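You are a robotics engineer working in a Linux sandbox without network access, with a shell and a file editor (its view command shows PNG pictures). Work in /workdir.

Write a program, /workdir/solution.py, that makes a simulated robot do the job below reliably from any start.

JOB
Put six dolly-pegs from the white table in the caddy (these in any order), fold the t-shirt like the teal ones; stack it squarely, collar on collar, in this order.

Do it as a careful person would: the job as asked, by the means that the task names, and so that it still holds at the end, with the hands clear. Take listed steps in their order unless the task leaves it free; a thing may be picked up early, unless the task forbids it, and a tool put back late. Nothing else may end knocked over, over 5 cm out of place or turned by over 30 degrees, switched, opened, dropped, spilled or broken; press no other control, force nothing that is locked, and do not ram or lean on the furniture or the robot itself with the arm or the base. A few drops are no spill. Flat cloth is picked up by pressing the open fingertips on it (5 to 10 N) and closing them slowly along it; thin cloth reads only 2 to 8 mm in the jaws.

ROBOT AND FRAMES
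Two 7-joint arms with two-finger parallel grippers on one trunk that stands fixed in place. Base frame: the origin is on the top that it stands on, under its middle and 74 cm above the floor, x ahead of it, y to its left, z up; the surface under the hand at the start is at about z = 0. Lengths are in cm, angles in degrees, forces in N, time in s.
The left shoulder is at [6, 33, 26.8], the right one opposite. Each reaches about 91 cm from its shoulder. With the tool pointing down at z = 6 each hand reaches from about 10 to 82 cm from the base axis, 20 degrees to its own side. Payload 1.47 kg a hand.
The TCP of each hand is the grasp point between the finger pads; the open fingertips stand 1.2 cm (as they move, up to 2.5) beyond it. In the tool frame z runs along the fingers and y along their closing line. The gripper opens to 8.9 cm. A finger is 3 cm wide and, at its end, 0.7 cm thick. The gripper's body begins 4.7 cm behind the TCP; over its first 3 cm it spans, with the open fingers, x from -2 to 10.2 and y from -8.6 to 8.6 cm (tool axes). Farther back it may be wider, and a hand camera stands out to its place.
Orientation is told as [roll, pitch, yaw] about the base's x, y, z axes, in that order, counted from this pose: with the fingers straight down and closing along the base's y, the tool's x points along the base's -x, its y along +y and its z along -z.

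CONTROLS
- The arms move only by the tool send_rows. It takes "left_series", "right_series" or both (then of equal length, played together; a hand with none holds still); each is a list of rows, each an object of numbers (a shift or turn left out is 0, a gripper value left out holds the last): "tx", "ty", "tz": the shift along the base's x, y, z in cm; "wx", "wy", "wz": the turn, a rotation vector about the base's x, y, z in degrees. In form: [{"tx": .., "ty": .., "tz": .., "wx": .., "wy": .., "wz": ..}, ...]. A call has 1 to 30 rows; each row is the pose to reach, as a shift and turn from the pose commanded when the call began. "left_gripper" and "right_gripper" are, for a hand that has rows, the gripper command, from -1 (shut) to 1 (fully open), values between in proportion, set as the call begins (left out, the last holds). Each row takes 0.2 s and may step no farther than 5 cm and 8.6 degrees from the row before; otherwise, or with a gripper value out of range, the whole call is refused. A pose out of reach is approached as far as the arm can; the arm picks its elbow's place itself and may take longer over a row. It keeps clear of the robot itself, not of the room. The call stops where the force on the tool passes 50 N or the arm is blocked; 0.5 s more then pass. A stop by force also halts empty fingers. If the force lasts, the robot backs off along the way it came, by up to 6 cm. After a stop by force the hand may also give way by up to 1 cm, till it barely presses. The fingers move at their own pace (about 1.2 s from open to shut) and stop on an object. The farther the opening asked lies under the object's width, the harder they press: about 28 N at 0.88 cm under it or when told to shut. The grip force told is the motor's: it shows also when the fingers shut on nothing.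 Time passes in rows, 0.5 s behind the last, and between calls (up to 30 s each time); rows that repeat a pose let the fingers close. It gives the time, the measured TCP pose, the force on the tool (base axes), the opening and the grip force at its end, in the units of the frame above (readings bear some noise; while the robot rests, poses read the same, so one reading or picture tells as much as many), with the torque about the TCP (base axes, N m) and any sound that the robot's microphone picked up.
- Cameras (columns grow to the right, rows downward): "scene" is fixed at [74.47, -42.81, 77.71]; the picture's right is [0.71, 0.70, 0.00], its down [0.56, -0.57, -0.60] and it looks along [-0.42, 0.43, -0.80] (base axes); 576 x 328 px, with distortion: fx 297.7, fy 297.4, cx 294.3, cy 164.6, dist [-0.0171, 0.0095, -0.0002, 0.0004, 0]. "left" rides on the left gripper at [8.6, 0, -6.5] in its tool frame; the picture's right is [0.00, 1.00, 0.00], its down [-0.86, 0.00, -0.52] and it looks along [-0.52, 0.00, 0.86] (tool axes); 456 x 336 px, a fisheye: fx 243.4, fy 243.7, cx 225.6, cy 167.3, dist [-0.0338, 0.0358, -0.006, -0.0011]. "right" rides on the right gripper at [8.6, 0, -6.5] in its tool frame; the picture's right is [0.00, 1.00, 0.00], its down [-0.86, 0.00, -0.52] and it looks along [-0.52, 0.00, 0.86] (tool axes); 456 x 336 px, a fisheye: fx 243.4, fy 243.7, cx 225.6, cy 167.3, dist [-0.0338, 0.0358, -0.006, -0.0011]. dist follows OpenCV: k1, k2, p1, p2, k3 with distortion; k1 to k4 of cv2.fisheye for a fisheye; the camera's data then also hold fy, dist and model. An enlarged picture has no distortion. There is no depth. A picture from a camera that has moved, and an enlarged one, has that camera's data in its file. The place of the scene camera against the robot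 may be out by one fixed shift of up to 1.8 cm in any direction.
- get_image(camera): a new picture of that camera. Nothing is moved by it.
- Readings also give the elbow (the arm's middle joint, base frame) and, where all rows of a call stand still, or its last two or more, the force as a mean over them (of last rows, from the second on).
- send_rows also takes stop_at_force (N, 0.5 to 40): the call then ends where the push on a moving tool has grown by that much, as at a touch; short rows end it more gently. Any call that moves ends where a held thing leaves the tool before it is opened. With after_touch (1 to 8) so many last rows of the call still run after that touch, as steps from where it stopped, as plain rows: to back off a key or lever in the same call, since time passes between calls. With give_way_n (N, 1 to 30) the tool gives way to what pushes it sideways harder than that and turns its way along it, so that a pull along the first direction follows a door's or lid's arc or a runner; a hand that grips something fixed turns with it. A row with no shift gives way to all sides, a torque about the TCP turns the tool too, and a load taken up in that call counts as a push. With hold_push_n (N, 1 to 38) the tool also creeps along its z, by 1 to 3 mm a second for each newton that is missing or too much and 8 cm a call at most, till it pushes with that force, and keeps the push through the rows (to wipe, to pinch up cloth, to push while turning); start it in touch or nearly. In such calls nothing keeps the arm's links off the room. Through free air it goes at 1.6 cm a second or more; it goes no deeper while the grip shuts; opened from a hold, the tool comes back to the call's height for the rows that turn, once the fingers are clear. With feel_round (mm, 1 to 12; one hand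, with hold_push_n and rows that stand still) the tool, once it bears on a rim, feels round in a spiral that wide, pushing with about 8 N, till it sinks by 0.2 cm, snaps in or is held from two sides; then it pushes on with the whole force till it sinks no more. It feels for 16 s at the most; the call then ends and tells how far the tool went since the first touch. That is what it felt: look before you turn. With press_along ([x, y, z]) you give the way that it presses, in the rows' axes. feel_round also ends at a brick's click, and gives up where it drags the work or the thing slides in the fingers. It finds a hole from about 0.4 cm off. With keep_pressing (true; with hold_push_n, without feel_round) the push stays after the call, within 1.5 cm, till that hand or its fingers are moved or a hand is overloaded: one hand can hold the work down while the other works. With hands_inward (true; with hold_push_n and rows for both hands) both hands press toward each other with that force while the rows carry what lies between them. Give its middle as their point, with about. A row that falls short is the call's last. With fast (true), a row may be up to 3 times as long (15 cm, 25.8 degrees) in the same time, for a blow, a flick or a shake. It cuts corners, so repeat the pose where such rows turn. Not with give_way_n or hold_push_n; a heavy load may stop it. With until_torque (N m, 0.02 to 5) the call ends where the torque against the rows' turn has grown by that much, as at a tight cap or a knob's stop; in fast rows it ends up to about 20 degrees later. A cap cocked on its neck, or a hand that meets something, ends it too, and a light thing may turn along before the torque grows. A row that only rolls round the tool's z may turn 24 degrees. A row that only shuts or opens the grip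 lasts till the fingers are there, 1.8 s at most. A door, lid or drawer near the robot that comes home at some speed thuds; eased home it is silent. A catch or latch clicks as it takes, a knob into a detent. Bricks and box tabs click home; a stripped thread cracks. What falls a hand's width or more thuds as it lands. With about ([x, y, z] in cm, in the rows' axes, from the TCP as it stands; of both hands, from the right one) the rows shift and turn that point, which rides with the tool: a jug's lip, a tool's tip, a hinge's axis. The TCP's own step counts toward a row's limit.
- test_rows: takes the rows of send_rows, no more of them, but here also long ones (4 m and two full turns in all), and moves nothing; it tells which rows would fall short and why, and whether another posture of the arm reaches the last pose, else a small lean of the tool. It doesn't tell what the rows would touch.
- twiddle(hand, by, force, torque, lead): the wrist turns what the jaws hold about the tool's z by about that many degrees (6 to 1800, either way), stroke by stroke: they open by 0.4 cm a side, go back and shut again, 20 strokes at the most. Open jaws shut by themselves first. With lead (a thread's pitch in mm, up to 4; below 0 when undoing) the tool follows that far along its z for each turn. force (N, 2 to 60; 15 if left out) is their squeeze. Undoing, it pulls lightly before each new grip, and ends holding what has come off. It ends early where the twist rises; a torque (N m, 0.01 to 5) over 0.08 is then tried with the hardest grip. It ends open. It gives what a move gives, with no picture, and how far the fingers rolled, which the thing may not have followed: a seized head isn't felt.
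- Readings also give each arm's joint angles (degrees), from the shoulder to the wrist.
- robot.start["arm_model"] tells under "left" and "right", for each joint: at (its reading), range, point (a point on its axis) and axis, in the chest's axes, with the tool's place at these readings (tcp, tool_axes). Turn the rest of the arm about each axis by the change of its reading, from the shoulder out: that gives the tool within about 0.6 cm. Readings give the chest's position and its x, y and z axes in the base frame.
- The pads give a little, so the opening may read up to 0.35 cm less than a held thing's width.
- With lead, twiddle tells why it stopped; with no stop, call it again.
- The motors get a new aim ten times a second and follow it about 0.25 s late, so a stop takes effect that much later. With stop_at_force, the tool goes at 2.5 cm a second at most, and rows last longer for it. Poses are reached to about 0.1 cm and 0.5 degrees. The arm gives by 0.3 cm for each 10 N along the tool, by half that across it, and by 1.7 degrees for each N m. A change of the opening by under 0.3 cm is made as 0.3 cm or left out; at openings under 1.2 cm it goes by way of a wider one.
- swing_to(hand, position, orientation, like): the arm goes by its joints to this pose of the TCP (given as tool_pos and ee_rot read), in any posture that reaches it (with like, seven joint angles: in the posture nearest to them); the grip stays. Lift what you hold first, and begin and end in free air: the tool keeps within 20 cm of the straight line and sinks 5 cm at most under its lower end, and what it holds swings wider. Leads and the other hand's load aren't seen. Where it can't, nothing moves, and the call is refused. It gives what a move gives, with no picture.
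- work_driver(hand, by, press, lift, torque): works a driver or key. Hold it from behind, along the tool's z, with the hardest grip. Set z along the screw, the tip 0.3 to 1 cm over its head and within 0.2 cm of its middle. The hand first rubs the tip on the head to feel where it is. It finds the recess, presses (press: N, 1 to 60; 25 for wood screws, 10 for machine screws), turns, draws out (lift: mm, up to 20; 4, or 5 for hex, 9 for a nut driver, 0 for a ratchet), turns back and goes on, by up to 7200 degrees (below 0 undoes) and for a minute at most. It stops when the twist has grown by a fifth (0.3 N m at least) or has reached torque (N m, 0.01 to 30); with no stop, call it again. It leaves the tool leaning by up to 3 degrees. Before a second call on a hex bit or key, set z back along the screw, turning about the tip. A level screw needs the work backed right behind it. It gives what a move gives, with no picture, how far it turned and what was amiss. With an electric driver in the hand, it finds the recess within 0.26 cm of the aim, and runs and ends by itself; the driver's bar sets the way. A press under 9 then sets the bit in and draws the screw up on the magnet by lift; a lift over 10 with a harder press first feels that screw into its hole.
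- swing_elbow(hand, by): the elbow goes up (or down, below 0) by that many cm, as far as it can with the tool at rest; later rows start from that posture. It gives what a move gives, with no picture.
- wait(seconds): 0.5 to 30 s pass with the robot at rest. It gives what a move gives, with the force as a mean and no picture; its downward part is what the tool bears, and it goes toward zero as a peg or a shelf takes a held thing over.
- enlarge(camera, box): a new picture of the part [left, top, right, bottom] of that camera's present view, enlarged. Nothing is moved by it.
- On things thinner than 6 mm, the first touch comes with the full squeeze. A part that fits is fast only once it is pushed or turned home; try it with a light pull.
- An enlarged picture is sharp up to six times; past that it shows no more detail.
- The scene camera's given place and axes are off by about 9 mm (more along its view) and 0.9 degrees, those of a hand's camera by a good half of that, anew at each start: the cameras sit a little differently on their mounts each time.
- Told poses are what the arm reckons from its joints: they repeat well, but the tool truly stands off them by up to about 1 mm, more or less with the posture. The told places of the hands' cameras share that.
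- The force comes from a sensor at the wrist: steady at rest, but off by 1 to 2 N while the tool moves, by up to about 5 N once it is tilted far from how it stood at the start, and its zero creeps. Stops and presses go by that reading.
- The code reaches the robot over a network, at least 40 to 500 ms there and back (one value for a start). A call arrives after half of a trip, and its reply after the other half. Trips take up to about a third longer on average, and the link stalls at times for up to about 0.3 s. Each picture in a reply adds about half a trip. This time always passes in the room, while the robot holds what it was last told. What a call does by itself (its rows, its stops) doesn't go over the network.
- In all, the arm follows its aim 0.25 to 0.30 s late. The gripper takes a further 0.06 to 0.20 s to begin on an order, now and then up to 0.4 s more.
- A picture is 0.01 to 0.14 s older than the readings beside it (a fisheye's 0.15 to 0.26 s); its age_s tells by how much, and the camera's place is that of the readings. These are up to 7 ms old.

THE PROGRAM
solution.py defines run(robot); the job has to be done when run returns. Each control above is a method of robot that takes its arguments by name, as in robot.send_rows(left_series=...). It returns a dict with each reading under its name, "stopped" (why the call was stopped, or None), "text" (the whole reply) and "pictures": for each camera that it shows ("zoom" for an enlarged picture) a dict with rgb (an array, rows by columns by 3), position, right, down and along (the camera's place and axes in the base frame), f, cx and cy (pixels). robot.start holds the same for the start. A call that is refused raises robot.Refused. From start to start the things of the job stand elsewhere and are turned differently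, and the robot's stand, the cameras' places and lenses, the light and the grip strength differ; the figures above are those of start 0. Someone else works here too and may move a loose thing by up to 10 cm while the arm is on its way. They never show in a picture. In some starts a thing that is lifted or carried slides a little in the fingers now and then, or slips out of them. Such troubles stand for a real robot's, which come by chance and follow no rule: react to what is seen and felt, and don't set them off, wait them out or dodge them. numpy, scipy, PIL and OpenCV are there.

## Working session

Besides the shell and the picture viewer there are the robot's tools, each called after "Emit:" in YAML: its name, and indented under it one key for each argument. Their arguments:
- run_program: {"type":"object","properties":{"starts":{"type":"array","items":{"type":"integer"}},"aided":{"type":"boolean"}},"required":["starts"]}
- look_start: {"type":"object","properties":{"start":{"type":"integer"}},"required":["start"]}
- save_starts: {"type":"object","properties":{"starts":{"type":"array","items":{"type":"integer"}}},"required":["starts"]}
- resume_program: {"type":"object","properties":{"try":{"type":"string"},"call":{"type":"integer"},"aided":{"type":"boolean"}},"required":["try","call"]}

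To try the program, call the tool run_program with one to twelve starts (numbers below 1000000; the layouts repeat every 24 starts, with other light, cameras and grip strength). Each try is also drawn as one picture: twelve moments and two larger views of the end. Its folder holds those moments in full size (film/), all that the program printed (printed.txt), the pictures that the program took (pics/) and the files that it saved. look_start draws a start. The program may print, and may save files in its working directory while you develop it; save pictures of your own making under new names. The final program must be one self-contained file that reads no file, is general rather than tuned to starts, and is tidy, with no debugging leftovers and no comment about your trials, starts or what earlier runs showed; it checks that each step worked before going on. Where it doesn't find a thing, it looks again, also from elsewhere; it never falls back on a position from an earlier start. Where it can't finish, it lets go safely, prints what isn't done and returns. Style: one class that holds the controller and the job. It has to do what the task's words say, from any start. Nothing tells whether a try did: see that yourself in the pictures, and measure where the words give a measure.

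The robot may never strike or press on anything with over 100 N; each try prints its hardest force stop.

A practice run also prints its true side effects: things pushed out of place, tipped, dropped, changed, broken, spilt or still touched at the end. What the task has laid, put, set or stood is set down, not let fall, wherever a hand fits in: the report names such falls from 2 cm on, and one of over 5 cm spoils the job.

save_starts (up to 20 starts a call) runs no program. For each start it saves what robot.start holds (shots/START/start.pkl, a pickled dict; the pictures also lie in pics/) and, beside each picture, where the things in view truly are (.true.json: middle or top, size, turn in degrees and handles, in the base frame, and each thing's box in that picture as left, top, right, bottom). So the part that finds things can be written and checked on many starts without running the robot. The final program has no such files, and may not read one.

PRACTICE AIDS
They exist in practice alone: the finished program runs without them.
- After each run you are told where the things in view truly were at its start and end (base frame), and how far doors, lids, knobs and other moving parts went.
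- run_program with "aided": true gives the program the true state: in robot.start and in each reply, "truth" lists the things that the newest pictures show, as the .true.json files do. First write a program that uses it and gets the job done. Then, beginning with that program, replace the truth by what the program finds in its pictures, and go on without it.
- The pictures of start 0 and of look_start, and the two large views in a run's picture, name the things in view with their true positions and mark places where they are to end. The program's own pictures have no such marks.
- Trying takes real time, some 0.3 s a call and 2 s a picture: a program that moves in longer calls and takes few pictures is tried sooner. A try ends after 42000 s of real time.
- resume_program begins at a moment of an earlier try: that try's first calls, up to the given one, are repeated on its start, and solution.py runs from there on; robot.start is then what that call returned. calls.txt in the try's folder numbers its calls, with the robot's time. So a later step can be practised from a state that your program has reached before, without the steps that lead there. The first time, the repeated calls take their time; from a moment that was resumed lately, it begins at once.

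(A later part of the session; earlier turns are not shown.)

```bash
cd /workdir; cat dev/pick.py; cat dev/cam.py; cat dev/log.py; cat dev/mk2.sh; python3 dev/pick.py 3 456 031_start93:left:8,9,10,11 031_start93:scene:0
```

```text
import sys,glob,os
from PIL import Image, ImageDraw
# pick.py cols width run:cam:idx[,idx..] ...
if os.path.exists('/tmp/o.png'): os.remove('/tmp/o.png')
cols=int(sys.argv[1]); w=int(sys.argv[2]); ims=[]
for a in sys.argv[3:]:
    r,c,ii=a.split(':'); d='/workdir/runs/'+r
    if not os.path.isdir(d): d=sorted(glob.glob(d+'*'))[0]
    fs=sorted(glob.glob(f'{d}/pics/*_{c}.png'))
    for i in ii.split(','):
        f=fs[int(i)]; im=Image.open(f).convert('RGB'); k=min(w/im.width,w*.75/im.height); im=im.resize((int(im.width*k),int(im.height*k)),Image.LANCZOS)
        ImageDraw.Draw(im).text((3,3),r+' '+os.path.basename(f),fill=(255,255,0)); ims.append(im)
h=max(i.height for i in ims); W=Image.new('RGB',(w*cols,h*((len(ims)+cols-1)//cols)))
for k,i in enumerate(ims): W.paste(i,(w*(k%cols),h*(k//cols)))
W.save('/tmp/o.png')
import numpy as np, cv2, json, pickle
from PIL import Image
def project(p, P):
    P=np.asarray(P,float); d=P-np.asarray(p['position'])
    x=d@np.asarray(p['right']); y=d@np.asarray(p['down']); z=d@np.asarray(p['along'])
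    f=p['f']; fy=p.get('fy',f); m=p.get('model')
    if m=='fisheye':
        r=np.hypot(x,y)+1e-9; th=np.arctan2(r,z); k=p['dist']
        td=th*(1+k[0]*th**2+k[1]*th**4+k[2]*th**6+k[3]*th**8)
        u=x/r*td; v=y/r*td
        u=np.where(th<1.3,u,1e3)
    else:
        zz=np.where(z>1e-3,z,1e-3); a=x/zz; b=y/zz; u,v=a,b
        if m=='radial':
            k=p['dist']; r2=a*a+b*b; g=1+k[0]*r2+k[1]*r2**2+k[4]*r2**3
            u=a*g+2*k[2]*a*b+k[3]*(r2+2*a*a); v=b*g+k[2]*(r2+2*b*b)+2*k[3]*a*b
            u=np.where(r2<4,u,1e3)
    return np.stack([f*u+p['cx'],fy*v+p['cy']],-1)
def ortho(p,x0,x1,y0,y1,s=8,z=0):
    # rows: x increasing downward ; cols: y increasing to the right
    X,Y=np.meshgrid(np.arange(x0,x1,1/s),np.arange(y0,y1,1/s),indexing='ij')
    uv=project(p,np.stack([X,Y,np.full_like(X,z)],-1)).astype(np.float32)
    return cv2.remap(p['rgb'],uv[...,0],uv[...,1],cv2.INTER_CUBIC)
def grid(im,x0,x1,y0,y1,s,step=10):
    im=im.copy()
    for x in range(int(np.ceil(x0/step))*step,int(x1),step):
        r=int((x-x0)*s); im[r,::4]=(255,255,0); cv2.putText(im,str(x),(0,r-2),0,.4,(255,0,0))
    for y in range(int(np.ceil(y0/step))*step,int(y1),step):
        c=int((y-y0)*s); im[::4,c]=(255,255,0); cv2.putText(im,str(y),(c+2,10),0,.4,(255,0,0))
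    return im
def load(png):
    p=json.load(open(png[:-4]+'.json')); p['rgb']=np.array(Image.open(png).convert('RGB')); return p


# ---- development logging
import builtins, time, traceback
_log = open("log.txt", "w"); _t0 = time.time()
np.set_printoptions(precision=2, suppress=True, linewidth=220)
def log(*a): builtins.print(*a, file=_log, flush=True)
def print(*a): log("PRINT", *a); builtins.print(*a)
def _state(J):
    n = J.now
    return f"[{time.time()-_t0:4.0f} t={n['clock']:.0f}] " + " | ".join(f"{h[0]} {J.pose_of(h).round(1)} F{n[h+'_ft_force']} w{n[h+'_gripper_width']} g{n[h+'_gripper_force']}" for h in HANDS) + (f" STOP {n['stopped']}" if n.get('stopped') else "")
def _brief(v):
    if isinstance(v, SimpleNamespace): return {k: np.round(np.asarray(x, float), 2).tolist() for k, x in vars(v).items() if k not in ('pixels', 'outline')}
    if isinstance(v, np.ndarray): return v.round(1).tolist() if v.size < 14 else v.shape
    if isinstance(v, (list, tuple)): return [_brief(x) for x in v]
    if isinstance(v, dict): return {k: _brief(x) for k, x in v.items()} if 'rgb' not in v else 'pic'
    return v
def _wrap(name, state=False, args=True):
    f = getattr(Laundry, name)
    def g(self, *a, **k):
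        r = f(self, *a, **k)
        log(name, _brief(a) if args else '', '->', _brief(r), _state(self) if state else '')
        return r
    setattr(Laundry, name, g)
for _n in dir(Laundry):
    if _n in ('measure', 'plan_peg', 'in_place', 'push', 'pinch', 'fold_sides', 'fetch_pile', 'fold_onto_pile', 'return_pile', 'put_pegs_away', 'take_peg', 'set_peg_down', 'fit_mount', 'search') or _n.startswith(('plan_', 'check_')): _wrap(_n, args=_n not in ('fit_mount', 'take_peg', 'plan_peg', 'pinch', 'push', 'plan_berth'))
_send = Laundry.send
def _s(self, rows, opening=None, **o):
    r = _send(self, rows, opening, **o); log('  send', len(next(iter(rows.values()))), opening, {k: v for k, v in o.items()}, _state(self))
    if 'short' in self.now['text']: log('   TEXT', self.now['text'][:400])
    return r
Laundry.send = _s
_swing = Laundry.swing
def _sw(self, hand, goal):
    r = _swing(self, hand, goal); log('  swing', hand, goal.round(1), 'ok' if r else 'FAILED ' + _state(self), np.round(self.now[hand + '_joint angles']), ('STOP ' + self.now['stopped']) if self.now.get('stopped') else '')
    return r
Laundry.swing = _sw
_pic = Laundry.picture
def _p(self, hand):
    rep = self.robot.get_image(camera=hand); self.truth = rep.get('truth') or []; self.npic = getattr(self, 'npic', 0) + 1
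    log('  pic', hand, self.npic)
    return self.classify(hand, rep['pictures'][hand])
Laundry.picture = _p
_run = run
def run(robot):
    _st = robot.swing_to
    def st(**k):
        try: return _st(**k)
        except robot.Refused as e: log('   REFUSED', str(e)[:200]); raise
    try: robot.swing_to = st
    except Exception: pass
    try: _run(robot)
    except Exception: log(traceback.format_exc()); raise
def _q(J): return " ".join(f"{h[0]}q{np.round(J.now[h+'_joint angles']).astype(int).tolist()}" for h in HANDS)
_carry = Laundry.carry
def _c(self, ways, *a, **k):
    try: _carry(self, ways, *a, **k)
    finally: log('carry', _q(self), 'w', [self.opening(h) for h in HANDS], 'off', [np.round(np.linalg.norm(self.pose_of(h)[:3] - ways[h][-1, :3]), 1).item() for h in HANDS])
Laundry.carry = _c
#!/bin/bash
cd /workdir; cat src/[1-6]_*.py "$@" > solution.py; python3 -m py_compile solution.py
```

```bash
cd /workdir; cat runs/031_start81/log.txt | cut -c1-220 | head -330
```

```text
  swing right [ 35.1 -57.4  28.  140.    0.    0. ] ok [-38. -19.  -1. 124.  -0.  76.   0.] 
  swing left [ 43.1   1.9  34.9 140.   17.    0. ] ok [ 38. -14.   2. 113.   1.  64.  -0.] 
  pic left 1
search ['print', 'left'] -> {'area': 31.51, 'whole': 0.0, 'centre': [36.18, 19.79]} 
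  swing left [37.5 25.2  9.9 76.4 17.   0. ] ok [   5.  -16.   -2.  153.   22.   48. -116.] 
  pic left 2
  swing left [38.2 20.1 31.9 86.4  7.7  0. ] ok [ 16. -27.   0. 124.   8.  81. -79.] 
  pic left 3
  swing left [ 43.3  35.   32.1 156.4   6.2   0. ] ok [ -4. -25.  -1. 123.   2.  77. -28.] 
  pic left 4
  swing left [ 29.5  13.5  11.1 156.4   6.2   0. ] ok [ 40. -31.   1. 163.  -2.  42.  18.] 
  pic left 5
  swing left [ 29.6  17.5   9.9 236.4  17.    0. ] ok [ 48. -25.  -2. 160. -23.  51. 118.] 
  pic left 6
  swing left [ 38.4   9.9  30.9 226.4  17.    0. ] ok [ 47. -16.  -1. 118. -18.  80.  96.] 
  pic left 7
fit_mount  -> [0.3, -0.1, -0.5, 0.2, -0.1, 0.2] 
  swing left [ 36.6  18.3  49.2 180.   13.5   0. ] ok [ 30. -27.   1.  97.  -7.  98.  29.] 
  pic left 8
measure ['shirt', [39.2, 19.8], 60] -> {'area': 1559.69, 'whole': 1.0, 'centre': [39.64, 19.37], 'place': [39.87, 19.36, -2.4], 'size': [44.48, 51.33], 'skew': 0.07} 
  swing left [ 35.1  57.4  28.  220.    0.    0. ] ok [-38. -19.  -2. 124.  -0.  76.   1.] 
  swing right [ 30.9  21.7   9.9 160.3  17.    0. ] ok [ 71.  32.   1.  92. -20.  58. 103.] 
  pic right 9
  swing right [ 27.8   4.2  30.9 170.3  17.    0. ] ok [ 67. -14.   2. 116. -17.  74.  83.] 
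  pic right 10
   REFUSED it found no way there; nothing moved
   REFUSED it found no way there; nothing moved
   REFUSED it found no way there; nothing moved
  swing right [ 15.9  18.2  30.  240.3  27.8   0. ] FAILED [  33 t=34] l [  35.1   57.4   28.  -139.9   -0.1    0.1] F[-0.2, -0.1, 0.0] w8.88 g0.0 | r [  26.1   -0.8   28.  -122.1    0.1   -0.2] F[-0.1, -0.1, -0.2] w8.88
   REFUSED it found no way there; nothing moved
   REFUSED it found no way there; nothing moved
   REFUSED it found no way there; nothing moved
  swing right [ 15.1  16.8  30.6 240.3  19.8   0. ] FAILED [  35 t=36] l [  35.1   57.4   28.  -139.9   -0.1    0.1] F[-0.1, -0.2, 0.0] w8.88 g0.1 | r [  26.2   -0.8   28.  -122.1    0.1   -0.2] F[-0.2, -0.1, -0.1] w8.88
   REFUSED it found no way there; nothing moved
   REFUSED it found no way there; nothing moved
   REFUSED it found no way there; nothing moved
  swing right [ 16.1  18.6  23.6 240.3  29.6   0. ] FAILED [  37 t=38] l [  35.1   57.4   28.  -139.9   -0.1    0.1] F[0.2, -0.1, -0.1] w8.88 g0.0 | r [  26.2   -0.8   28.  -122.1    0.1   -0.2] F[-0.2, -0.3, -0.3] w8.88
  swing right [ 40.7  10.8   9.9 240.3  17.    0. ] ok [ 53.  14.  -2. 124.   7.  26. -15.] 
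  pic right 11
  swing right [ 37.8  13.    9.9 320.3  17.    0. ] ok [  47.   24.    2.  104.   20.   54. -103.] 
  pic right 12
  swing right [ 44.   17.8  30.7 310.3  18.9   0. ] ok [ 44.  33.   3.  58.  17.  88. -84.] 
  pic right 13
fit_mount  -> [0.2, -0.1, -0.0, -0.3, 0.1, -0.2] 
search ['caddy', 'right'] -> {'area': 215.55, 'whole': 0.0, 'centre': [21.01, -20.41], 'contents': 0.0, 'place': [20.04, -21.24, -15.67], 'size': [14.31, 12.75]} 
  swing right [ 25.8 -16.4  26.3 220.   -8.2   0. ] ok [ 40. -36.  -0. 138.  -0.  86.   0.] 
  pic right 14
measure ['caddy', [21.0, -20.4], 34, 'right'] -> {'area': 201.19, 'whole': 1.0, 'centre': [20.25, -21.12], 'contents': 0.0, 'place': [19.88, -21.67, -15.85], 'size': [14.7, 12.87]} 
  swing right [ 43.1  -1.9  34.9 220.   17.    0. ] ok [ 39. -14.   0. 113.   0.  64.  -0.] 
  pic right 15
plan_peg  -> ['right', [64.3, -26.1, 0.8, -85.1, 20.0, 0.0], [19.9, -21.7, 1.2, 74.2, 20.0, 0.0], True] 
  send 1 8.9 {} [  50 t=50] l [  35.1   57.4   28.  -139.9   -0.1    0.1] F[-0.1, 0.1, 0.2] w8.88 g0.0 | r [  43.1   -1.9   34.9 -140.    16.9   -0.1] F[-1.0, -0.3, -0.4] w8.88 g0.1
  swing right [ 64.5 -28.2  11.9 -85.1  20.    0. ] ok [  -2.   29.   -1.   93.   23.   63. -109.] 
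  pic right 16
  send 5 3.4 {} [  54 t=54] l [  35.1   57.4   28.  -139.9   -0.1    0.1] F[-0.1, 0.0, -0.2] w8.88 g0.1 | r [ 64.  -26.5   3.2 -85.1  20.1  -0.2] F[-1.3, -0.2, 0.6] w3.36 g0.0
  send 7 None {'stop_at_force': 5} [  56 t=56] l [  35.1   57.4   28.  -139.9   -0.1    0.1] F[-0.1, 0.1, 0.0] w8.88 g0.0 | r [ 64.  -26.6   0.8 -85.7  20.    0.2] F[-1.4, -0.4, 0.3] w3.36 g0.0
  send 1 0 {} [  57 t=58] l [  35.1   57.4   28.  -139.9   -0.1    0.1] F[-0.3, 0.2, 0.1] w8.88 g0.0 | r [ 64.  -26.6   0.8 -85.7  20.    0.2] F[-1.6, -0.1, 0.4] w1.61 g28.1
  send 6 None {} [  59 t=60] l [  35.1   57.4   28.  -139.9   -0.1    0.1] F[-0.1, 0.2, 0.1] w8.88 g0.0 | r [ 64.2 -28.7  11.9 -85.7  20.   -0.2] F[-1.4, -0.3, 0.2] w1.61 g28.2
take_peg  -> ['right', [19.9, -21.7, 1.2, 74.2, 20.0, 0.0], True] 
  swing right [ 20.4 -19.7  12.3  74.2  20.    0. ] ok [ 49. -33.   3. 159.  -6.  72. 160.] 
set_peg_down ['right', [19.9, -21.7, 1.2, 74.2, 20.0, 0.0], True] -> False 
  send 1 8.9 {} [  71 t=71] l [  35.1   57.4   28.  -139.9   -0.1    0.1] F[-0.2, 0.0, 0.1] w8.88 g0.1 | r [ 20.4 -19.7  12.3  74.3  19.9   0.2] F[0.5, 0.2, -0.6] w8.88 g0.1
  swing right [ 27.3 -15.6  27.3 219.3 -13.5   0. ] ok [ 39. -27.   0. 130.   0.  91.  -0.] 
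  pic right 17
measure ['caddy', [19.9, -21.7, -15.8], 34, 'right'] -> {'area': 205.19, 'whole': 1.0, 'centre': [20.47, -21.03], 'contents': 0.0, 'place': [19.97, -21.61, -16.13], 'size': [14.61, 12.77]} 
plan_peg  -> ['left', [66.9, -8.2, 0.5, -16.2, -8.0, 0.0], [20.0, -21.6, 0.9, 253.9, -8.0, 0.0], True] 
  send 1 8.9 {} [  76 t=76] l [  35.1   57.4   28.  -139.9   -0.1    0.1] F[-0.5, 0.2, 0.3] w8.88 g0.0 | r [  27.3  -15.6   27.2 -140.6  -13.4   -0.1] F[0.2, 0.0, -0.3] w8.88 g0.1
  swing right [ 35.1 -57.4  28.  140.    0.    0. ] ok [-38. -19.  -1. 124.  -0.  76.   0.] 
  swing left [ 66.1  -8.   11.9 -16.2  -8.    0. ] ok [  34.   53.    2.   53.   -5.   66. -159.] 
  pic left 18
  send 5 3.4 {} [  83 t=84] l [ 66.6  -8.4   3.  -16.3  -7.9  -0.2] F[-0.3, 0.3, 0.3] w3.41 g0.0 | r [ 35.1 -57.5  28.  140.   -0.1   0. ] F[-0.2, 0.2, 0.0] w8.88 g0.1
  send 7 None {'stop_at_force': 5} [  85 t=86] l [ 66.6  -8.3   0.5 -16.3  -8.   -0.1] F[-0.5, 0.1, 0.3] w3.41 g0.0 | r [ 35.1 -57.5  28.  140.   -0.1   0. ] F[-0.4, 0.0, -0.1] w8.88 g0.0
  send 1 0 {} [  87 t=88] l [ 66.6  -8.2   0.5 -16.3  -8.   -0.1] F[-0.1, 0.1, 0.5] w1.61 g28.6 | r [ 35.1 -57.5  28.  140.   -0.1   0. ] F[-0.2, 0.1, -0.1] w8.88 g0.0
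  send 6 None {} [  89 t=89] l [ 65.8  -8.1  11.7 -16.3  -7.8  -0.1] F[-0.4, 0.5, -0.7] w1.61 g27.3 | r [ 35.1 -57.5  28.  140.   -0.1   0. ] F[-0.1, 0.2, -0.1] w8.88 g0.2
take_peg  -> ['left', [20.0, -21.6, 0.9, 253.9, -8.0, 0.0], True] 
  swing left [ 20.2 -20.8  12.3 253.9  -8.    0. ] ok [ 72.  16.   2. 112.   6.  45. 144.] 
set_peg_down ['left', [20.0, -21.6, 0.9, 253.9, -8.0, 0.0], True] -> False 
  send 1 8.9 {} [ 100 t=100] l [  20.2  -20.8   12.3 -106.3   -8.3   -0.1] F[-0.3, 0.2, 0.1] w8.88 g0.0 | r [ 35.1 -57.5  28.  140.   -0.1   0. ] F[-0.3, 0.2, -0.2] w8.88 g0.0
  swing left [ 18.6 -16.2  22.9 104.3  17.    0. ] ok [ 67.  -7.   8. 126.   1.  44.  -1.] 
  pic left 19
measure ['caddy', [20.0, -21.6, -16.1], 34, 'left'] -> {'area': 188.02, 'whole': 1.0, 'centre': [19.88, -21.47], 'contents': 0.21, 'place': [19.88, -21.49, -16.05], 'size': [14.86, 12.97]} 
  swing left [ 35.1  57.4  28.  220.    0.    0. ] ok [-38. -19.  -1. 124.  -1.  76.   1.] 
  swing right [ 43.1  -1.9  34.9 220.   17.    0. ] ok [ 41. -14.  -1. 113.  -0.  64.  -0.] 
  pic right 20
plan_peg  -> ['left', [47.2, -12.0, 0.5, -10.7, -8.0, 0.0], [19.9, -21.5, 0.9, 254.0, -8.0, 0.0], True] 
  send 1 8.9 {} [ 110 t=112] l [  35.1   57.4   28.  -140.     0.    -0.1] F[-0.2, 0.3, 0.3] w8.88 g0.1 | r [  43.1   -2.    34.9 -139.9   17.    -0.1] F[-1.0, -0.2, -0.3] w8.88 g0.1
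  swing right [ 35.1 -57.4  28.  140.    0.    0. ] ok [-38. -19.  -1. 124.  -0.  76.   0.] 
  swing left [ 46.4 -11.9  11.9 -10.7  -8.    0. ] ok [  48.   26.    3.   99.   -8.   50. -136.] 
  pic left 21
  send 6 3.4 {} [ 118 t=120] l [ 47.3 -12.    3.   -9.7  -7.9  -0.2] F[-0.2, 0.2, 0.6] w3.41 g0.1 | r [ 35.2 -57.5  28.1 139.9   0.1   0. ] F[-0.3, -0.3, -0.2] w8.88 g0.1
  send 7 None {'stop_at_force': 5} [ 120 t=122] l [ 47.3 -12.1   0.4 -10.3  -7.9   0.3] F[-0.5, 0.3, 0.0] w3.41 g0.2 | r [ 35.2 -57.5  28.1 139.9   0.1   0. ] F[-0.4, -0.2, -0.2] w8.88 g0.1
  send 1 0 {} [ 121 t=124] l [ 47.3 -12.1   0.5 -10.2  -8.2   0.2] F[0.1, 0.3, 0.8] w1.61 g28.0 | r [ 35.2 -57.5  28.1 139.9   0.1   0. ] F[-0.4, -0.1, -0.2] w8.88 g0.0
  send 6 None {} [ 124 t=126] l [ 46.4 -11.9  11.9 -10.2  -7.8   0.1] F[-0.3, 0.1, 0.0] w1.61 g28.0 | r [ 35.2 -57.5  28.1 139.9   0.1   0. ] F[-0.5, -0.2, -0.3] w8.88 g0.0
take_peg  -> ['left', [19.9, -21.5, 0.9, 254.0, -8.0, 0.0], True] 
  swing left [ 20.1 -20.7  12.3 254.   -8.    0. ] ok [ 76.  16.  -2. 112.   7.  45. 143.] 
  pic left 22
in_place ['left', 'caddy', 5.0] -> True 
  send 11 None {'stop_at_force': 6} [ 140 t=136] l [  19.9  -21.5    3.1 -106.2   -8.     0. ] F[-0.3, 0.3, -0.2] w1.61 g27.2 | r [ 35.2 -57.5  28.1 139.9   0.1   0. ] F[-0.3, -0.2, -0.2] w8.88 g0.0
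  send 10 None {'stop_at_force': 3.5} [ 144 t=139] l [  19.9  -21.5    0.9 -105.7   -8.     0.1] F[-0.3, 0.7, 2.6] w1.61 g27.8 | r [ 35.2 -57.5  28.1 139.9   0.1   0. ] F[-0.5, -0.3, -0.3] w8.88 g0.2
  send 1 None {} [ 147 t=140] l [  19.9  -21.4    1.  -105.6   -8.     0. ] F[-0.2, 0.1, 0.2] w1.61 g28.4 | r [ 35.2 -57.5  28.1 139.9   0.1   0. ] F[-0.6, -0.2, -0.1] w8.88 g0.1
  send 1 2.3 {} [ 148 t=141] l [  19.9  -21.4    1.  -105.7   -8.     0. ] F[-0.4, 0.2, 0.0] w2.23 g0.1 | r [ 35.2 -57.5  28.1 139.9   0.1   0. ] F[-0.4, -0.2, -0.2] w8.88 g0.0
  send 6 None {} [ 150 t=142] l [  20.1  -20.7   12.3 -106.1   -8.2    0.1] F[-0.4, 0.4, 0.0] w2.23 g0.1 | r [ 35.2 -57.5  28.1 139.9   0.1   0. ] F[-0.5, -0.3, -0.1] w8.88 g0.1
set_peg_down ['left', [19.9, -21.5, 0.9, 254.0, -8.0, 0.0], True] -> True 
  send 1 8.9 {} [ 151 t=144] l [  20.1  -20.7   12.3 -106.1   -8.1    0.1] F[-0.5, 0.2, 0.0] w8.88 g0.0 | r [ 35.2 -57.5  28.1 139.9   0.1   0. ] F[-0.4, -0.1, -0.4] w8.88 g0.2
  swing left [ 18.5 -16.1  22.9 104.3  17.    0. ] ok [ 76.  -7.   0. 126.  -0.  44.   0.] 
  pic left 23
measure ['caddy', [19.9, -21.5, -16.0], 34, 'left'] -> {'area': 188.26, 'whole': 1.0, 'centre': [19.91, -21.42], 'contents': 14.59, 'place': [19.92, -21.42, -16.03], 'size': [14.89, 13.0]} 
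plan_peg  -> ['left', [58.4, -12.1, 0.5, 16.9, -8.0, 0.0], [17.0, -20.6, 1.2, 254.0, -8.0, -10.0], True] 
  send 1 8.9 {} [ 155 t=149] l [ 18.5 -16.1  22.9 104.5  17.1   0. ] F[-0.1, 0.2, -0.1] w8.88 g0.1 | r [ 35.2 -57.5  28.1 139.9   0.1   0. ] F[-0.5, -0.1, -0.3] w8.88 g0.2
  swing left [ 57.6 -12.3  11.9  16.9  -8.    0. ] ok [  41.   45.    4.   66.  -11.   65. -115.] 
  pic left 24
  send 6 3.4 {} [ 160 t=154] l [ 58.6 -12.    2.9  17.6  -8.1  -0.1] F[-0.4, -0.1, -0.4] w3.36 g0.1 | r [ 35.2 -57.5  28.1 139.9   0.1   0. ] F[-0.5, -0.2, -0.3] w8.88 g0.0
  send 7 None {'stop_at_force': 5} [ 161 t=156] l [ 58.6 -12.    0.4  17.6  -8.   -0.1] F[-0.4, 0.3, -0.1] w3.36 g0.1 | r [ 35.2 -57.5  28.1 139.9   0.1   0. ] F[-0.6, -0.2, -0.3] w8.88 g0.1
  send 1 0 {} [ 163 t=158] l [ 58.6 -12.    0.4  17.6  -8.   -0.1] F[-0.4, 0.1, 0.0] w1.61 g27.6 | r [ 35.2 -57.5  28.1 139.9   0.1   0. ] F[-0.5, -0.1, -0.1] w8.88 g0.0
  send 6 None {} [ 166 t=160] l [ 57.8 -12.3  12.   17.5  -7.9   0.3] F[-0.3, 0.1, -0.2] w1.61 g27.7 | r [ 35.2 -57.5  28.1 139.9   0.1   0. ] F[-0.5, -0.1, -0.3] w8.88 g0.0
take_peg  -> ['left', [17.0, -20.6, 1.2, 254.0, -8.0, -10.0], True] 
  swing left [ 18.2 -20.1  12.6 254.   -8.  -10. ] ok [ 72.  18.  -0. 108.  16.  54. 137.] 
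  pic left 25
in_place ['left', 'caddy', 5.0] -> True 
  send 11 None {'stop_at_force': 6} [ 181 t=170] l [  17.   -20.6    3.4 -105.7   -8.   -10. ] F[-0.8, 0.5, -0.2] w1.61 g28.2 | r [ 35.2 -57.5  28.1 139.9   0.1   0. ] F[-0.5, -0.2, -0.4] w8.88 g0.1
  send 10 None {'stop_at_force': 3.5} [ 185 t=173] l [  17.   -20.6    1.6 -106.3   -8.   -10. ] F[-0.5, 0.5, 0.8] w1.61 g28.2 | r [ 35.2 -57.5  28.1 139.9   0.1   0. ] F[-0.6, -0.2, -0.2] w8.88 g0.2 STOP stopped in row 
  send 1 None {} [ 186 t=174] l [  17.   -20.6    1.8 -106.3   -7.9  -10. ] F[-0.6, 0.3, -0.3] w1.61 g27.7 | r [ 35.2 -57.5  28.1 139.9   0.1   0. ] F[-0.6, -0.1, -0.2] w8.88 g0.2
  send 1 2.3 {} [ 187 t=175] l [  17.   -20.5    1.9 -106.3   -7.8  -10.1] F[-0.6, 0.0, -0.2] w1.85 g0.0 | r [ 35.2 -57.5  28.1 139.9   0.1   0. ] F[-0.5, -0.2, -0.4] w8.88 g0.0 STOP stopped in row 1 (left hand): the for
  send 6 None {} [ 189 t=176] l [  18.2  -20.1   12.6 -106.2   -8.    -9.9] F[-0.6, 0.1, -0.3] w1.85 g0.1 | r [ 35.2 -57.5  28.1 139.9   0.1   0. ] F[-0.6, -0.1, -0.2] w8.88 g0.1
set_peg_down ['left', [17.0, -20.6, 1.2, 254.0, -8.0, -10.0], True] -> True 
  send 1 8.9 {} [ 190 t=178] l [  18.2  -20.1   12.5 -106.2   -8.   -10. ] F[-0.5, 0.2, -0.6] w8.83 g0.1 | r [ 35.2 -57.5  28.1 139.9   0.1   0. ] F[-0.5, -0.3, -0.3] w8.88 g0.0
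  swing left [ 18.5 -16.   22.9 104.3  17.    0. ] ok [ 70.  -7.   5. 126.   1.  44.  -1.] 
  pic left 26
measure ['caddy', [19.9, -21.4, -16.0], 34, 'left'] -> {'area': 187.96, 'whole': 1.0, 'centre': [19.9, -21.49], 'contents': 30.43, 'place': [19.9, -21.51, -15.99], 'size': [14.87, 12.99]} 
  swing left [ 35.1  57.4  28.  220.    0.    0. ] ok [-38. -19.  -1. 123.  -0.  76.   0.] 
  swing right [ 43.1  -1.9  34.9 220.   17.    0. ] ok [ 41. -14.  -1. 113.  -0.  64.   0.] 
  pic right 27
  swing right [ 54.4 -33.   34.9 180.   17.    0. ] ok [  0. -14.   0. 113.   0.  64.   0.] 
  pic right 28
plan_peg  -> ['left', [45.1, -24.8, 0.2, 62.8, 0.0, 0.0], [22.8, -22.3, 0.6, 254.0, 0.0, 0.0], True] 
  send 1 8.9 {} [ 203 t=193] l [  35.1   57.4   28.1 -140.1   -0.1    0. ] F[-0.5, 0.0, -0.2] w8.83 g0.0 | r [ 54.5 -32.8  34.8 179.9  16.8  -0.1] F[-0.6, -0.2, -1.0] w8.88 g0.2
  swing right [ 35.1 -57.4  28.  140.    0.    0. ] ok [-38. -19.  -1. 124.  -0.  76.   0.] 
  swing left [ 45.1 -24.8  11.8  62.8   0.    0. ] ok [ 55.  55.   2.  48.  -2.  77. -61.] 
  pic left 29
  send 6 3.4 {} [ 209 t=200] l [ 45.2 -24.6   2.7  63.4   0.    0.1] F[0.0, 0.1, 0.0] w3.36 g0.1 | r [ 35.2 -57.3  28.  140.    0.   -0.1] F[-0.2, -0.2, -0.4] w8.88 g0.0
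  send 7 None {'stop_at_force': 5} [ 211 t=202] l [ 45.  -24.6   0.3  63.4  -0.1   0.1] F[-0.5, -0.1, -0.4] w3.36 g0.1 | r [ 35.2 -57.3  28.  140.    0.   -0.1] F[-0.2, 0.0, -0.4] w8.88 g0.0
  send 1 0 {} [ 212 t=203] l [ 45.  -24.7   0.3  63.4   0.    0.1] F[-0.6, -0.2, 0.1] w1.61 g28.1 | r [ 35.2 -57.3  28.  140.    0.   -0.1] F[-0.4, -0.2, -0.3] w8.88 g0.0
  send 6 None {} [ 215 t=205] l [ 45.  -24.7  11.7  63.4   0.    0. ] F[-0.6, 0.2, -0.5] w1.61 g27.8 | r [ 35.2 -57.3  28.  140.    0.   -0.1] F[-0.3, -0.2, -0.4] w8.88 g0.0
take_peg  -> ['left', [22.8, -22.3, 0.6, 254.0, 0.0, 0.0], True] 
  swing left [ 22.8 -22.3  12.2 254.    0.    0. ] ok [ 75.  25.  -2.  97.   1.  58. 146.] 
  pic left 30
in_place ['left', 'caddy', 5.0] -> True 
  send 11 None {'stop_at_force': 6} [ 228 t=214] l [  22.8  -22.4    2.8 -105.9    0.1   -0.1] F[-0.6, -0.2, -0.3] w1.61 g27.9 | r [ 35.2 -57.3  28.  140.    0.   -0.1] F[-0.2, -0.3, -0.3] w8.88 g0.1
< truncated lines 149-194 >
....1] w1.61 g28.1 | r [ 35.2 -57.4  28.  140.2   0.2   0. ] F[-0.4, -0.1, -0.2] w8.88 g0.0
  send 16 None {'stop_at_force': 3.5} [ 311 t=291] l [ 19.9 -21.5   2.7 -16.   10.  -10. ] F[-0.1, -0.5, 0.3] w1.61 g28.0 | r [ 35.2 -57.4  28.  140.2   0.2   0. ] F[-0.4, -0.1, -0.3] w8.88 g0.1 STOP stopped in row 12 (l
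  send 1 None {} [ 312 t=292] l [ 19.9 -21.5   2.8 -16.   10.  -10. ] F[-0.5, 0.0, -0.2] w1.61 g28.4 | r [ 35.2 -57.4  28.  140.2   0.2   0. ] F[-0.2, -0.1, -0.1] w8.88 g0.0
  send 1 2.3 {} [ 313 t=293] l [ 19.9 -21.5   3.  -16.   10.  -10. ] F[-0.1, -0.3, -0.3] w2.33 g0.1 | r [ 35.2 -57.4  28.  140.2   0.2   0. ] F[-0.4, -0.1, -0.2] w8.88 g0.0
  send 6 None {} [ 315 t=295] l [ 21.1 -20.8  14.1 -16.   10.  -10. ] F[-0.2, -0.2, -0.1] w2.33 g0.0 | r [ 35.2 -57.4  28.  140.2   0.2   0. ] F[-0.4, -0.1, -0.2] w8.88 g0.1
set_peg_down ['left', [19.9, -21.5, 2.9, 344.1, 10.0, -10.0], True] -> True 
  send 1 8.9 {} [ 316 t=297] l [ 21.1 -20.8  14.1 -16.   10.  -10. ] F[-0.3, -0.2, -0.2] w8.88 g0.0 | r [ 35.2 -57.4  28.  140.2   0.2   0. ] F[-0.3, -0.1, -0.1] w8.88 g0.1
  swing left [ 18.5 -16.1  22.9 104.2  17.    0. ] ok [ 76.  -7.  -0. 126.  -0.  44.  -0.] 
  pic left 39
measure ['caddy', [19.9, -21.5, -15.9], 34, 'left'] -> {'area': 187.63, 'whole': 1.0, 'centre': [19.85, -21.48], 'contents': 49.83, 'place': [19.86, -21.49, -16.25], 'size': [14.86, 12.96]} 
plan_peg  -> ['right', [44.3, -39.3, 1.0, -37.8, 28.0, 0.0], [19.0, -24.4, 3.3, 343.8, 28.0, -10.0], True] 
  send 1 8.9 {} [ 321 t=301] l [ 18.5 -16.1  22.9 104.   17.2  -0.2] F[-0.4, -0.1, -0.2] w8.88 g0.1 | r [ 35.2 -57.4  28.  140.2   0.2   0. ] F[-0.3, 0.0, -0.2] w8.88 g0.0
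  swing left [ 35.1  57.4  28.  220.    0.    0. ] ok [-39. -19.  -1. 123.  -0.  76.   1.] 
  swing right [ 46.5 -41.   11.8 -37.8  28.    0. ] ok [ -19.   18.    2.  108.    9.   80. -163.] 
  pic right 40
  send 6 3.4 {} [ 329 t=310] l [  35.2   57.4   28.1 -140.     0.     0.1] F[-0.3, -0.4, -0.2] w8.88 g0.1 | r [ 44.3 -39.2   3.4 -36.6  28.3  -0.1] F[-1.5, -0.2, 1.4] w3.43 g0.0
  send 7 None {'stop_at_force': 5} [ 331 t=313] l [  35.2   57.4   28.1 -140.     0.     0.1] F[-0.3, -0.4, -0.1] w8.88 g0.0 | r [ 44.3 -39.4   1.  -36.6  27.9   0.2] F[-1.3, -0.3, 1.4] w3.43 g0.1
  send 1 0 {} [ 333 t=315] l [  35.2   57.4   28.1 -140.     0.     0.1] F[-0.4, -0.3, -0.1] w8.88 g0.0 | r [ 44.3 -39.4   1.  -36.6  27.9   0.2] F[-1.4, -0.2, 1.4] w1.61 g27.5
  send 6 None {} [ 335 t=316] l [  35.2   57.4   28.1 -140.     0.     0.1] F[-0.1, -0.3, 0.0] w8.88 g0.1 | r [ 46.6 -40.9  11.8 -36.7  27.9   0.2] F[-1.3, -0.3, 0.9] w1.61 g27.7
take_peg  -> ['right', [19.0, -24.4, 3.3, 343.8, 28.0, -10.0], True] 
  swing right [ 22.  -24.3  14.  343.8  28.  -10. ] ok [  18.  -26.   -0.  152.    8.   82. -147.] 
set_peg_down ['right', [19.0, -24.4, 3.3, 343.8, 28.0, -10.0], True] -> False 
  send 1 8.9 {} [ 345 t=327] l [  35.2   57.4   28.1 -140.     0.     0.1] F[-0.1, 0.0, -0.1] w8.88 g0.0 | r [ 21.9 -24.3  14.  -16.1  28.1 -10. ] F[-0.3, 0.1, 1.0] w8.88 g0.0
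  swing right [ 27.2 -15.4  27.3 219.8 -13.5   0. ] ok [ 39. -27.   1. 129.   0.  91.  -0.] 
  pic right 41
measure ['caddy', [19.9, -21.5, -16.2], 34, 'right'] -> {'area': 204.68, 'whole': 1.0, 'centre': [20.43, -21.0], 'contents': 56.46, 'place': [19.92, -21.6, -16.2], 'size': [14.53, 12.77]} 
plan_peg  -> ['left', [32.6, -24.6, 0.2, 122.7, 0.0, 0.0], [20.8, -18.7, 2.2, 163.8, 0.0, 0.0], True] 
  send 1 8.9 {} [ 350 t=332] l [  35.2   57.4   28.1 -140.     0.     0.1] F[-0.2, -0.2, -0.1] w8.88 g0.1 | r [  27.2  -15.4   27.2 -140.3  -13.7   -0. ] F[0.2, -0.1, 0.0] w8.88 g0.1
  swing right [ 35.1 -57.4  28.  140.    0.    0. ] ok [-38. -19.  -2. 124.  -0.  75.   0.] 
  swing left [ 32.6 -24.6  11.8 122.7   0.    0. ] ok [64. 37.  1. 80. -1. 63.  8.] 
  pic left 42
  send 6 3.4 {} [ 358 t=341] l [ 32.5 -24.3   2.8 123.2  -0.2  -0.1] F[-0.1, -0.4, -0.1] w3.43 g0.0 | r [ 35.1 -57.4  28.  140.1   0.1  -0.2] F[-0.4, -0.2, 0.1] w8.88 g0.0
  send 7 None {'stop_at_force': 5} [ 360 t=343] l [ 32.6 -24.3   0.2 123.3  -0.2  -0.1] F[-0.2, -0.2, -0.1] w3.43 g0.1 | r [ 35.1 -57.4  28.  140.1   0.1  -0.2] F[-0.3, -0.2, 0.0] w8.88 g0.0
  send 1 0 {} [ 362 t=344] l [ 32.6 -24.3   0.2 123.3   0.2   0.2] F[-0.5, -0.2, -0.1] w1.61 g28.0 | r [ 35.1 -57.4  28.  140.2   0.1  -0.2] F[-0.2, -0.1, 0.1] w8.88 g0.1
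  send 6 None {} [ 365 t=346] l [ 32.6 -24.3  11.8 123.3  -0.2  -0.1] F[-0.4, -0.4, 0.2] w1.61 g28.2 | r [ 35.1 -57.4  28.  140.1   0.1  -0.2] F[-0.3, -0.2, 0.2] w8.88 g0.1
take_peg  -> ['left', [20.8, -18.7, 2.2, 163.8, 0.0, 0.0], True] 
  swing left [ 20.8 -18.7  13.8 163.8   0.    0. ] ok [ 75.  16.  -1. 107.   0.  56.  58.] 
  pic left 43
in_place ['left', 'caddy', 5.0] -> True 
  send 11 None {'stop_at_force': 6} [ 374 t=352] l [ 20.8 -18.7   4.5 163.7  -0.3   0. ] F[-0.5, -0.3, -0.1] w1.61 g28.3 | r [ 35.1 -57.4  28.  140.1   0.1  -0.2] F[-0.4, -0.1, 0.0] w8.88 g0.1
  send 16 None {'stop_at_force': 3.5} [ 378 t=355] l [ 20.8 -18.7   2.2 163.7   0.    0.1] F[-0.3, -0.2, 1.0] w1.61 g27.8 | r [ 35.1 -57.4  28.  140.1   0.1  -0.2] F[-0.4, -0.1, 0.1] w8.88 g0.1 STOP stopped in row 12 (le
  send 1 None {} [ 379 t=356] l [ 20.8 -18.7   2.4 163.7  -0.1   0.1] F[-0.4, -0.3, 0.0] w1.61 g27.7 | r [ 35.1 -57.4  28.  140.1   0.1  -0.2] F[-0.3, -0.2, 0.2] w8.88 g0.0
  send 1 2.3 {} [ 380 t=357] l [ 20.8 -18.7   2.5 163.7   0.    0.1] F[-0.2, -0.3, 0.0] w2.33 g0.0 | r [ 35.1 -57.4  28.  140.1   0.1  -0.2] F[-0.3, -0.2, 0.1] w8.88 g0.0
  send 6 None {} [ 382 t=359] l [ 20.8 -18.6  13.7 163.7   0.    0.1] F[-0.1, -0.3, 0.2] w2.33 g0.1 | r [ 35.1 -57.4  28.  140.1   0.1  -0.2] F[-0.2, -0.2, 0.1] w8.88 g0.0
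set_peg_down ['left', [20.8, -18.7, 2.2, 163.8, 0.0, 0.0], True] -> True 
  send 1 8.9 {} [ 383 t=361] l [ 20.8 -18.6  13.7 163.7   0.    0.1] F[-0.4, -0.6, 0.2] w8.88 g0.1 | r [ 35.1 -57.4  28.  140.2   0.1  -0.2] F[-0.2, -0.2, 0.1] w8.88 g0.1
  swing left [ 18.5 -16.2  22.9 104.3  17.    0. ] ok [ 70.  -7.   5. 126.   1.  44.  -1.] 
  pic left 44
measure ['caddy', [19.9, -21.6, -16.2], 34, 'left'] -> {'area': 188.83, 'whole': 1.0, 'centre': [19.8, -21.52], 'contents': 58.86, 'place': [19.81, -21.52, -16.01], 'size': [14.9, 13.0]} 
  swing left [ 35.1  57.4  28.  220.    0.    0. ] ok [-39. -19.  -1. 124.  -0.  76.   0.] 
  swing right [ 43.1  -1.9  34.9 220.   17.    0. ] ok [ 40. -14.  -1. 113.   0.  64.   0.] 
  pic right 45
  swing right [ 54.4 -33.   34.9 180.   17.    0. ] ok [  0. -14.   0. 113.   0.  64.  -0.] 
  pic right 46
  swing right [ 20.1 -12.9  36.  235.    7.1   0. ] ok [ 53. -50.   1. 132.   1.  91.  -1.] 
  pic right 47
plan_peg  -> ['right', [38.3, -31.3, 0.2, 22.4, 0.0, 0.0], [20.7, -18.6, 2.6, 164.0, 0.0, 10.0], True] 
  send 1 8.9 {} [ 399 t=376] l [  35.1   57.4   28.  -140.1    0.     0.2] F[-0.1, -0.1, -0.1] w8.88 g0.1 | r [  20.2  -12.8   36.  -124.9    7.1    0.1] F[-0.9, -0.4, -0.2] w8.88 g0.1
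  swing right [ 38.3 -31.3  11.8  22.4   0.    0. ] ok [  3. -22.   0. 153.   0.  48. 160.] 
  pic right 48
  send 5 3.4 {} [ 405 t=382] l [  35.1   57.4   28.  -140.1    0.     0.2] F[-0.1, -0.5, -0.1] w8.88 g0.1 | r [ 38.3 -31.2   2.8  23.3  -0.   -0.5] F[-0.4, -0.4, 0.0] w3.43 g0.0
  send 7 None {'stop_at_force': 5} [ 406 t=384] l [  35.1   57.4   28.  -140.1    0.     0.2] F[0.1, -0.3, 0.0] w8.88 g0.0 | r [ 38.4 -31.2   0.3  23.3   0.1   0.2] F[-0.2, -0.5, 0.0] w3.43 g0.3
  send 1 0 {} [ 408 t=385] l [  35.1   57.4   28.  -140.1    0.     0.2] F[-0.3, -0.6, -0.1] w8.88 g0.0 | r [ 38.4 -31.2   0.3  23.3   0.1   0.2] F[-0.2, -0.6, 0.1] w1.61 g28.1
  send 6 None {} [ 411 t=387] l [  35.1   57.4   28.  -140.1    0.     0.2] F[-0.2, -0.2, -0.1] w8.88 g0.1 | r [ 38.4 -31.2  11.8  23.9  -0.2   0.1] F[-0.1, -0.3, 0.2] w1.61 g27.5
take_peg  -> ['right', [20.7, -18.6, 2.6, 164.0, 0.0, 10.0], True] 
  swing right [ 20.9 -17.6  14.  164.    0.   10. ] ok [ 52. -41.  -1. 161.  -5.  69.  69.] 
  pic right 49
in_place ['right', 'caddy', 5.0] -> True 
  send 10 None {'stop_at_force': 6} [ 424 t=394] l [  35.1   57.4   28.  -140.1    0.     0.2] F[-0.2, -0.3, 0.0] w8.88 g0.0 | r [ 20.7 -18.7   4.8 164.4   0.   10. ] F[0.4, -0.4, 0.0] w1.61 g27.9
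  send 16 None {'stop_at_force': 3.5} [ 427 t=396] l [  35.1   57.4   28.  -140.1    0.     0.2] F[-0.5, -0.2, 0.2] w8.88 g0.1 | r [ 20.7 -18.5   3.9 164.3   0.   10. ] F[0.2, 0.0, 1.1] w1.61 g28.0 STOP stopped in row 6 
  send 5 None {} [ 429 t=397] l [  35.1   57.4   28.  -140.1    0.     0.2] F[-0.3, -0.4, 0.0] w8.88 g0.0 | r [ 20.9 -17.7  14.  163.9   0.1  10. ] F[0.4, -0.1, -0.1] w1.61 g27.9
  swing right [ 27.1 -15.4  27.3 219.8 -13.5   0. ] ok [ 39. -27.   1. 130.   0.  91.  -0.] 
  pic right 50
measure ['caddy', [19.8, -21.5, -16.0], 34, 'right'] -> {'area': 192.24, 'whole': 1.0, 'centre': [20.88, -20.75], 'contents': 60.34, 'place': [19.98, -21.54, -16.18], 'size': [14.54, 12.62]} 
  swing right [ 20.3 -20.5  14.  163.8   0.   10. ] ok [ 45. -49.   2. 165.  -3.  73.  63.] 
  pic right 51
in_place ['right', 'caddy', 5.0] -> False 
  swing right [ 27.3 -15.5  27.3 219.4 -13.5   0. ] ok [ 39. -27.   0. 129.   0.  91.   0.] 
  pic right 52
measure ['caddy', [20.0, -21.5, -16.2], 34, 'right'] -> {'area': 191.32, 'whole': 1.0, 'centre': [20.92, -20.76], 'contents': 60.9, 'place': [19.98, -21.57, -16.19], 'size': [14.53, 12.64]} 
  swing right [ 20.3 -20.6  14.  163.8   0.   10. ] ok [ 45. -49.   2. 165.  -3.  73.  64.] 
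  pic right 53
in_place ['right', 'caddy', 5.0] -> False 
  swing right [ 27.4 -15.5  27.3 219.3 -13.5   0. ] ok [ 39. -27.   0. 129.  -0.  91.  -0.] 
  pic right 54
measure ['caddy', [20.0, -21.6, -16.2], 34, 'right'] -> {'area': 191.5, 'whole': 1.0, 'centre': [20.88, -20.72], 'contents': 60.52, 'place': [19.91, -21.5, -16.62], 'size': [14.55, 12.67]} 
  swing right [ 20.2 -20.5  14.  163.4   0.   10. ] ok [ 45. -49.   2. 165.  -3.  73.  64.] 
  pic right 55
in_place ['right', 'caddy', 5.0] -> False 
  swing right [ 27.3 -15.4  27.3 219.7 -13.5   0. ] ok [ 39. -27.   0. 129.   0.  91.  -0.] 
  pic right 56
measure ['caddy', [19.9, -21.5, -16.6], 34, 'right'] -> {'area': 190.89, 'whole': 1.0, 'centre': [20.92, -20.72], 'contents': 60.65, 'place': [19.96, -21.52, -16.47], 'size': [14.52, 12.66]} 
  swing right [ 20.3 -20.5  14.  163.5   0.   10. ] ok [ 45. -49.   2. 165.  -4.  73.  64.] 
  pic right 57
in_place ['right', 'caddy', 5.0] -> False 
  swing right [ 27.3 -15.4  27.3 219.5 -13.5   0. ] ok [ 39. -27.   1. 129.   0.  91.   0.] 
  pic right 58
measure ['caddy', [20.0, -21.5, -16.5], 34, 'right'] -> {'area': 191.78, 'whole': 1.0, 'centre': [20.88, -20.79], 'contents': 60.57, 'place': [19.94, -21.58, -16.16], 'size': [14.54, 12.62]} 
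  swing right [ 20.2 -20.6  14.  163.8   0.   10. ] ok [ 45. -49.   2. 165.  -4.  73.  64.] 
  pic right 59
in_place ['right', 'caddy', 5.0] -> False 
  swing right [ 27.3 -15.5  27.3 219.4 -13.5   0. ] ok [ 39. -27.   0. 129.   0.  91.  -0.] 
  pic right 60
measure ['caddy', [19.9, -21.6, -16.2], 34, 'right'] -> {'area': 193.49, 'whole': 1.0, 'centre': [20.84, -20.78], 'contents': 61.01, 'place': [19.96, -21.53, -16.21], 'size': [14.55, 12.61]} 
PRINT Not done: stowing the pegs (a peg could not be set down).
  send 27 None {'stop_at_force': 5} [ 491 t=434] l [  35.1   57.4   28.  -140.1    0.     0.2] F[-0.4, -0.1, 0.1] w8.88 g0.1 | r [  27.3  -15.6    5.2 -140.7   -2.     0. ] F[-0.4, -0.2, 0.6] w1.61 g28.0 STOP stopped in 
  send 1 3.0 {} [ 493 t=435] l [  35.1   57.4   28.  -140.1    0.     0.2] F[-0.6, 0.0, -0.1] w8.88 g0.0 | r [  27.3  -15.6    5.2 -140.7   -2.     0. ] F[-0.5, -0.2, 0.3] w3.05 g0.1
  send 3 None {} [ 495 t=436] l [  35.1   57.4   28.  -140.1    0.     0.2] F[-0.2, 0.0, 0.3] w8.88 g0.0 | r [  27.3  -15.6   17.3 -140.7   -1.7    0. ] F[-0.1, -0.4, 0.1] w3.05 g0.1
search ['pile', 'left'] -> {'area': 383.74, 'whole': 0.0, 'centre': [52.59, 60.36], 'place': [52.61, 62.78, 28.35], 'size': [20.54, 17.23]} 
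  swing right [ 35.1 -57.4  28.  140.    0.    0. ] ok [-39. -19.  -1. 124.  -0.  75.   0.] 
  swing left [ 47.8  57.5  30.9 210.4  17.    0. ] ok [-30. -14.  -0. 119.  -0.  57.   0.] 
  pic left 61
measure ['pile', [52.6, 60.4], 42] -> {'area': 345.56, 'whole': 1.0, 'centre': [53.52, 62.89], 'place': [53.34, 62.84, 29.69], 'size': [21.56, 17.77]} 
  swing left [ 37.1  18.1  49.3 177.6  13.4   0. ] ok [ 29. -26.   1.  97.  -6.  98.  26.] 
  pic left 62
measure ['shirt', [39.6, 19.4], 60] -> {'area': 1554.54, 'whole': 1.0, 'centre': [39.66, 19.24], 'place': [39.87, 19.23, -2.4], 'size': [44.38, 51.33], 'skew': 0.07} 
plan_berth  -> [[39.9, 10.2, -2.4], [51.1, 33.4, -6.3], (7, 6)] 
plan_strip [] -> [39.9, 10.2, -2.4] 
  swing left [ 35.1  57.4  28.  220.    0.    0. ] ok [-38. -19.  -1. 124.  -0.  75.   0.] 
  send 1 3.5 {} [ 517 t=453] l [  35.1   57.5   28.  -139.9    0.2    0. ] F[-0.6, -0.3, 0.4] w3.48 g0.1 | r [ 35.1 -57.4  28.  140.    0.2   0. ] F[-0.4, -0.5, 0.0] w3.53 g0.0
  swing left [ 59.7  10.2  13.7 177.6   0.    5. ] ok [21. 24.  0. 97.  6. 58. 16.] 
  swing right [ 21.8  11.8  13.7 177.6   0.    0. ] ok [ 67.   5.   3. 122.  -0.  53.  73.] 
  pic left 63
in_place ['left', 'shirt', 1] -> True 
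  pic right 64
in_place ['right', 'shirt', 1] -> True 
  send 7 None {} [ 538 t=462] l [ 59.7  10.2   0.8 177.4  -0.1   0.1] F[-0.7, -0.1, 0.3] w3.48 g0.0 | r [ 21.9  11.9   0.7 177.8  -0.1  -0.1] F[-0.4, -0.4, -0.1] w3.53 g0.0
  send 3 3.5 {'hold_push_n': 8, 'press_along': [0, 0, -1]} [ 556 t=464] l [ 59.9  10.1   0.2 177.4   0.1   0.1] F[-2.4, 1.0, 6.8] w3.48 g1.2 | r [ 21.9  11.9   0.2 177.8   0.   -0.2] F[-1.2, -2.2, 9.4] w3.55 g1.2
  send 2 0 {'hold_push_n': 8, 'press_along': [0, 0, -1]} [ 692 t=469] l [ 60.   10.    0.2 177.6   0.2  -0.1] F[-0.8, -0.4, 8.1] w0.41 g27.9 | r [ 22.   12.    0.2 177.8   0.1  -0.2] F[0.5, -0.8, 7.0] w0.41 g10.5
  send 3 None {} [ 737 t=470] l [ 59.8  10.2   0.5 177.6  -0.1  -0.2] F[-0.7, -0.4, 0.4] w0.41 g28.0 | r [ 21.9  11.8   0.5 177.8   0.    0.1] F[0.4, -0.2, 0.0] w0.41 g10.9
pinch  -> True 
  send 16 None {} [ 821 t=474] l [ 59.9   3.1  34.5 177.4  -0.1   8.9] F[-1.4, -0.1, -0.3] w0.41 g28.0 | r [ 21.7   4.8  34.6 177.8  -0.1   1.7] F[0.6, -0.1, 0.0] w0.41 g11.2
carry lq[23, 30, 4, 54, 6, 92, 24] rq[67, -11, 1, 105, 0, 88, 70] w [0.41, 0.41] off [0.1, 0.0]
  send 2 0 {} [ 842 t=475] l [ 60.    3.1  34.6 177.4   0.    9. ] F[-1.3, 0.0, -0.1] w0.41 g27.3 | r [ 21.7   4.8  34.6 177.8  -0.1   1.8] F[0.5, -0.4, -0.4] w0.41 g11.1
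  send 30 None {} [ 982 t=482] l [ 60.1   3.9   3.  177.9   0.2   1.5] F[-1.4, 0.0, 0.3] w0.41 g27.9 | r [ 21.7   5.5   3.  177.4   0.   -0.2] F[1.0, -0.2, 0.3] w0.41 g10.8
  send 2 None {} [1007 t=483] l [ 59.9   1.7   1.1 177.7   0.1   0.1] F[-1.3, -0.1, 0.6] w0.41 g27.9 | r [ 21.6   3.3   1.  177.3   0.   -0.2] F[0.5, -0.6, 0.3] w0.41 g10.8
carry lq[29, 43, 1, 88, -1, 49, 28] rq[67, 8, -1, 145, 0, 27, 69] w [0.41, 0.41] off [0.1, 0.0]
```

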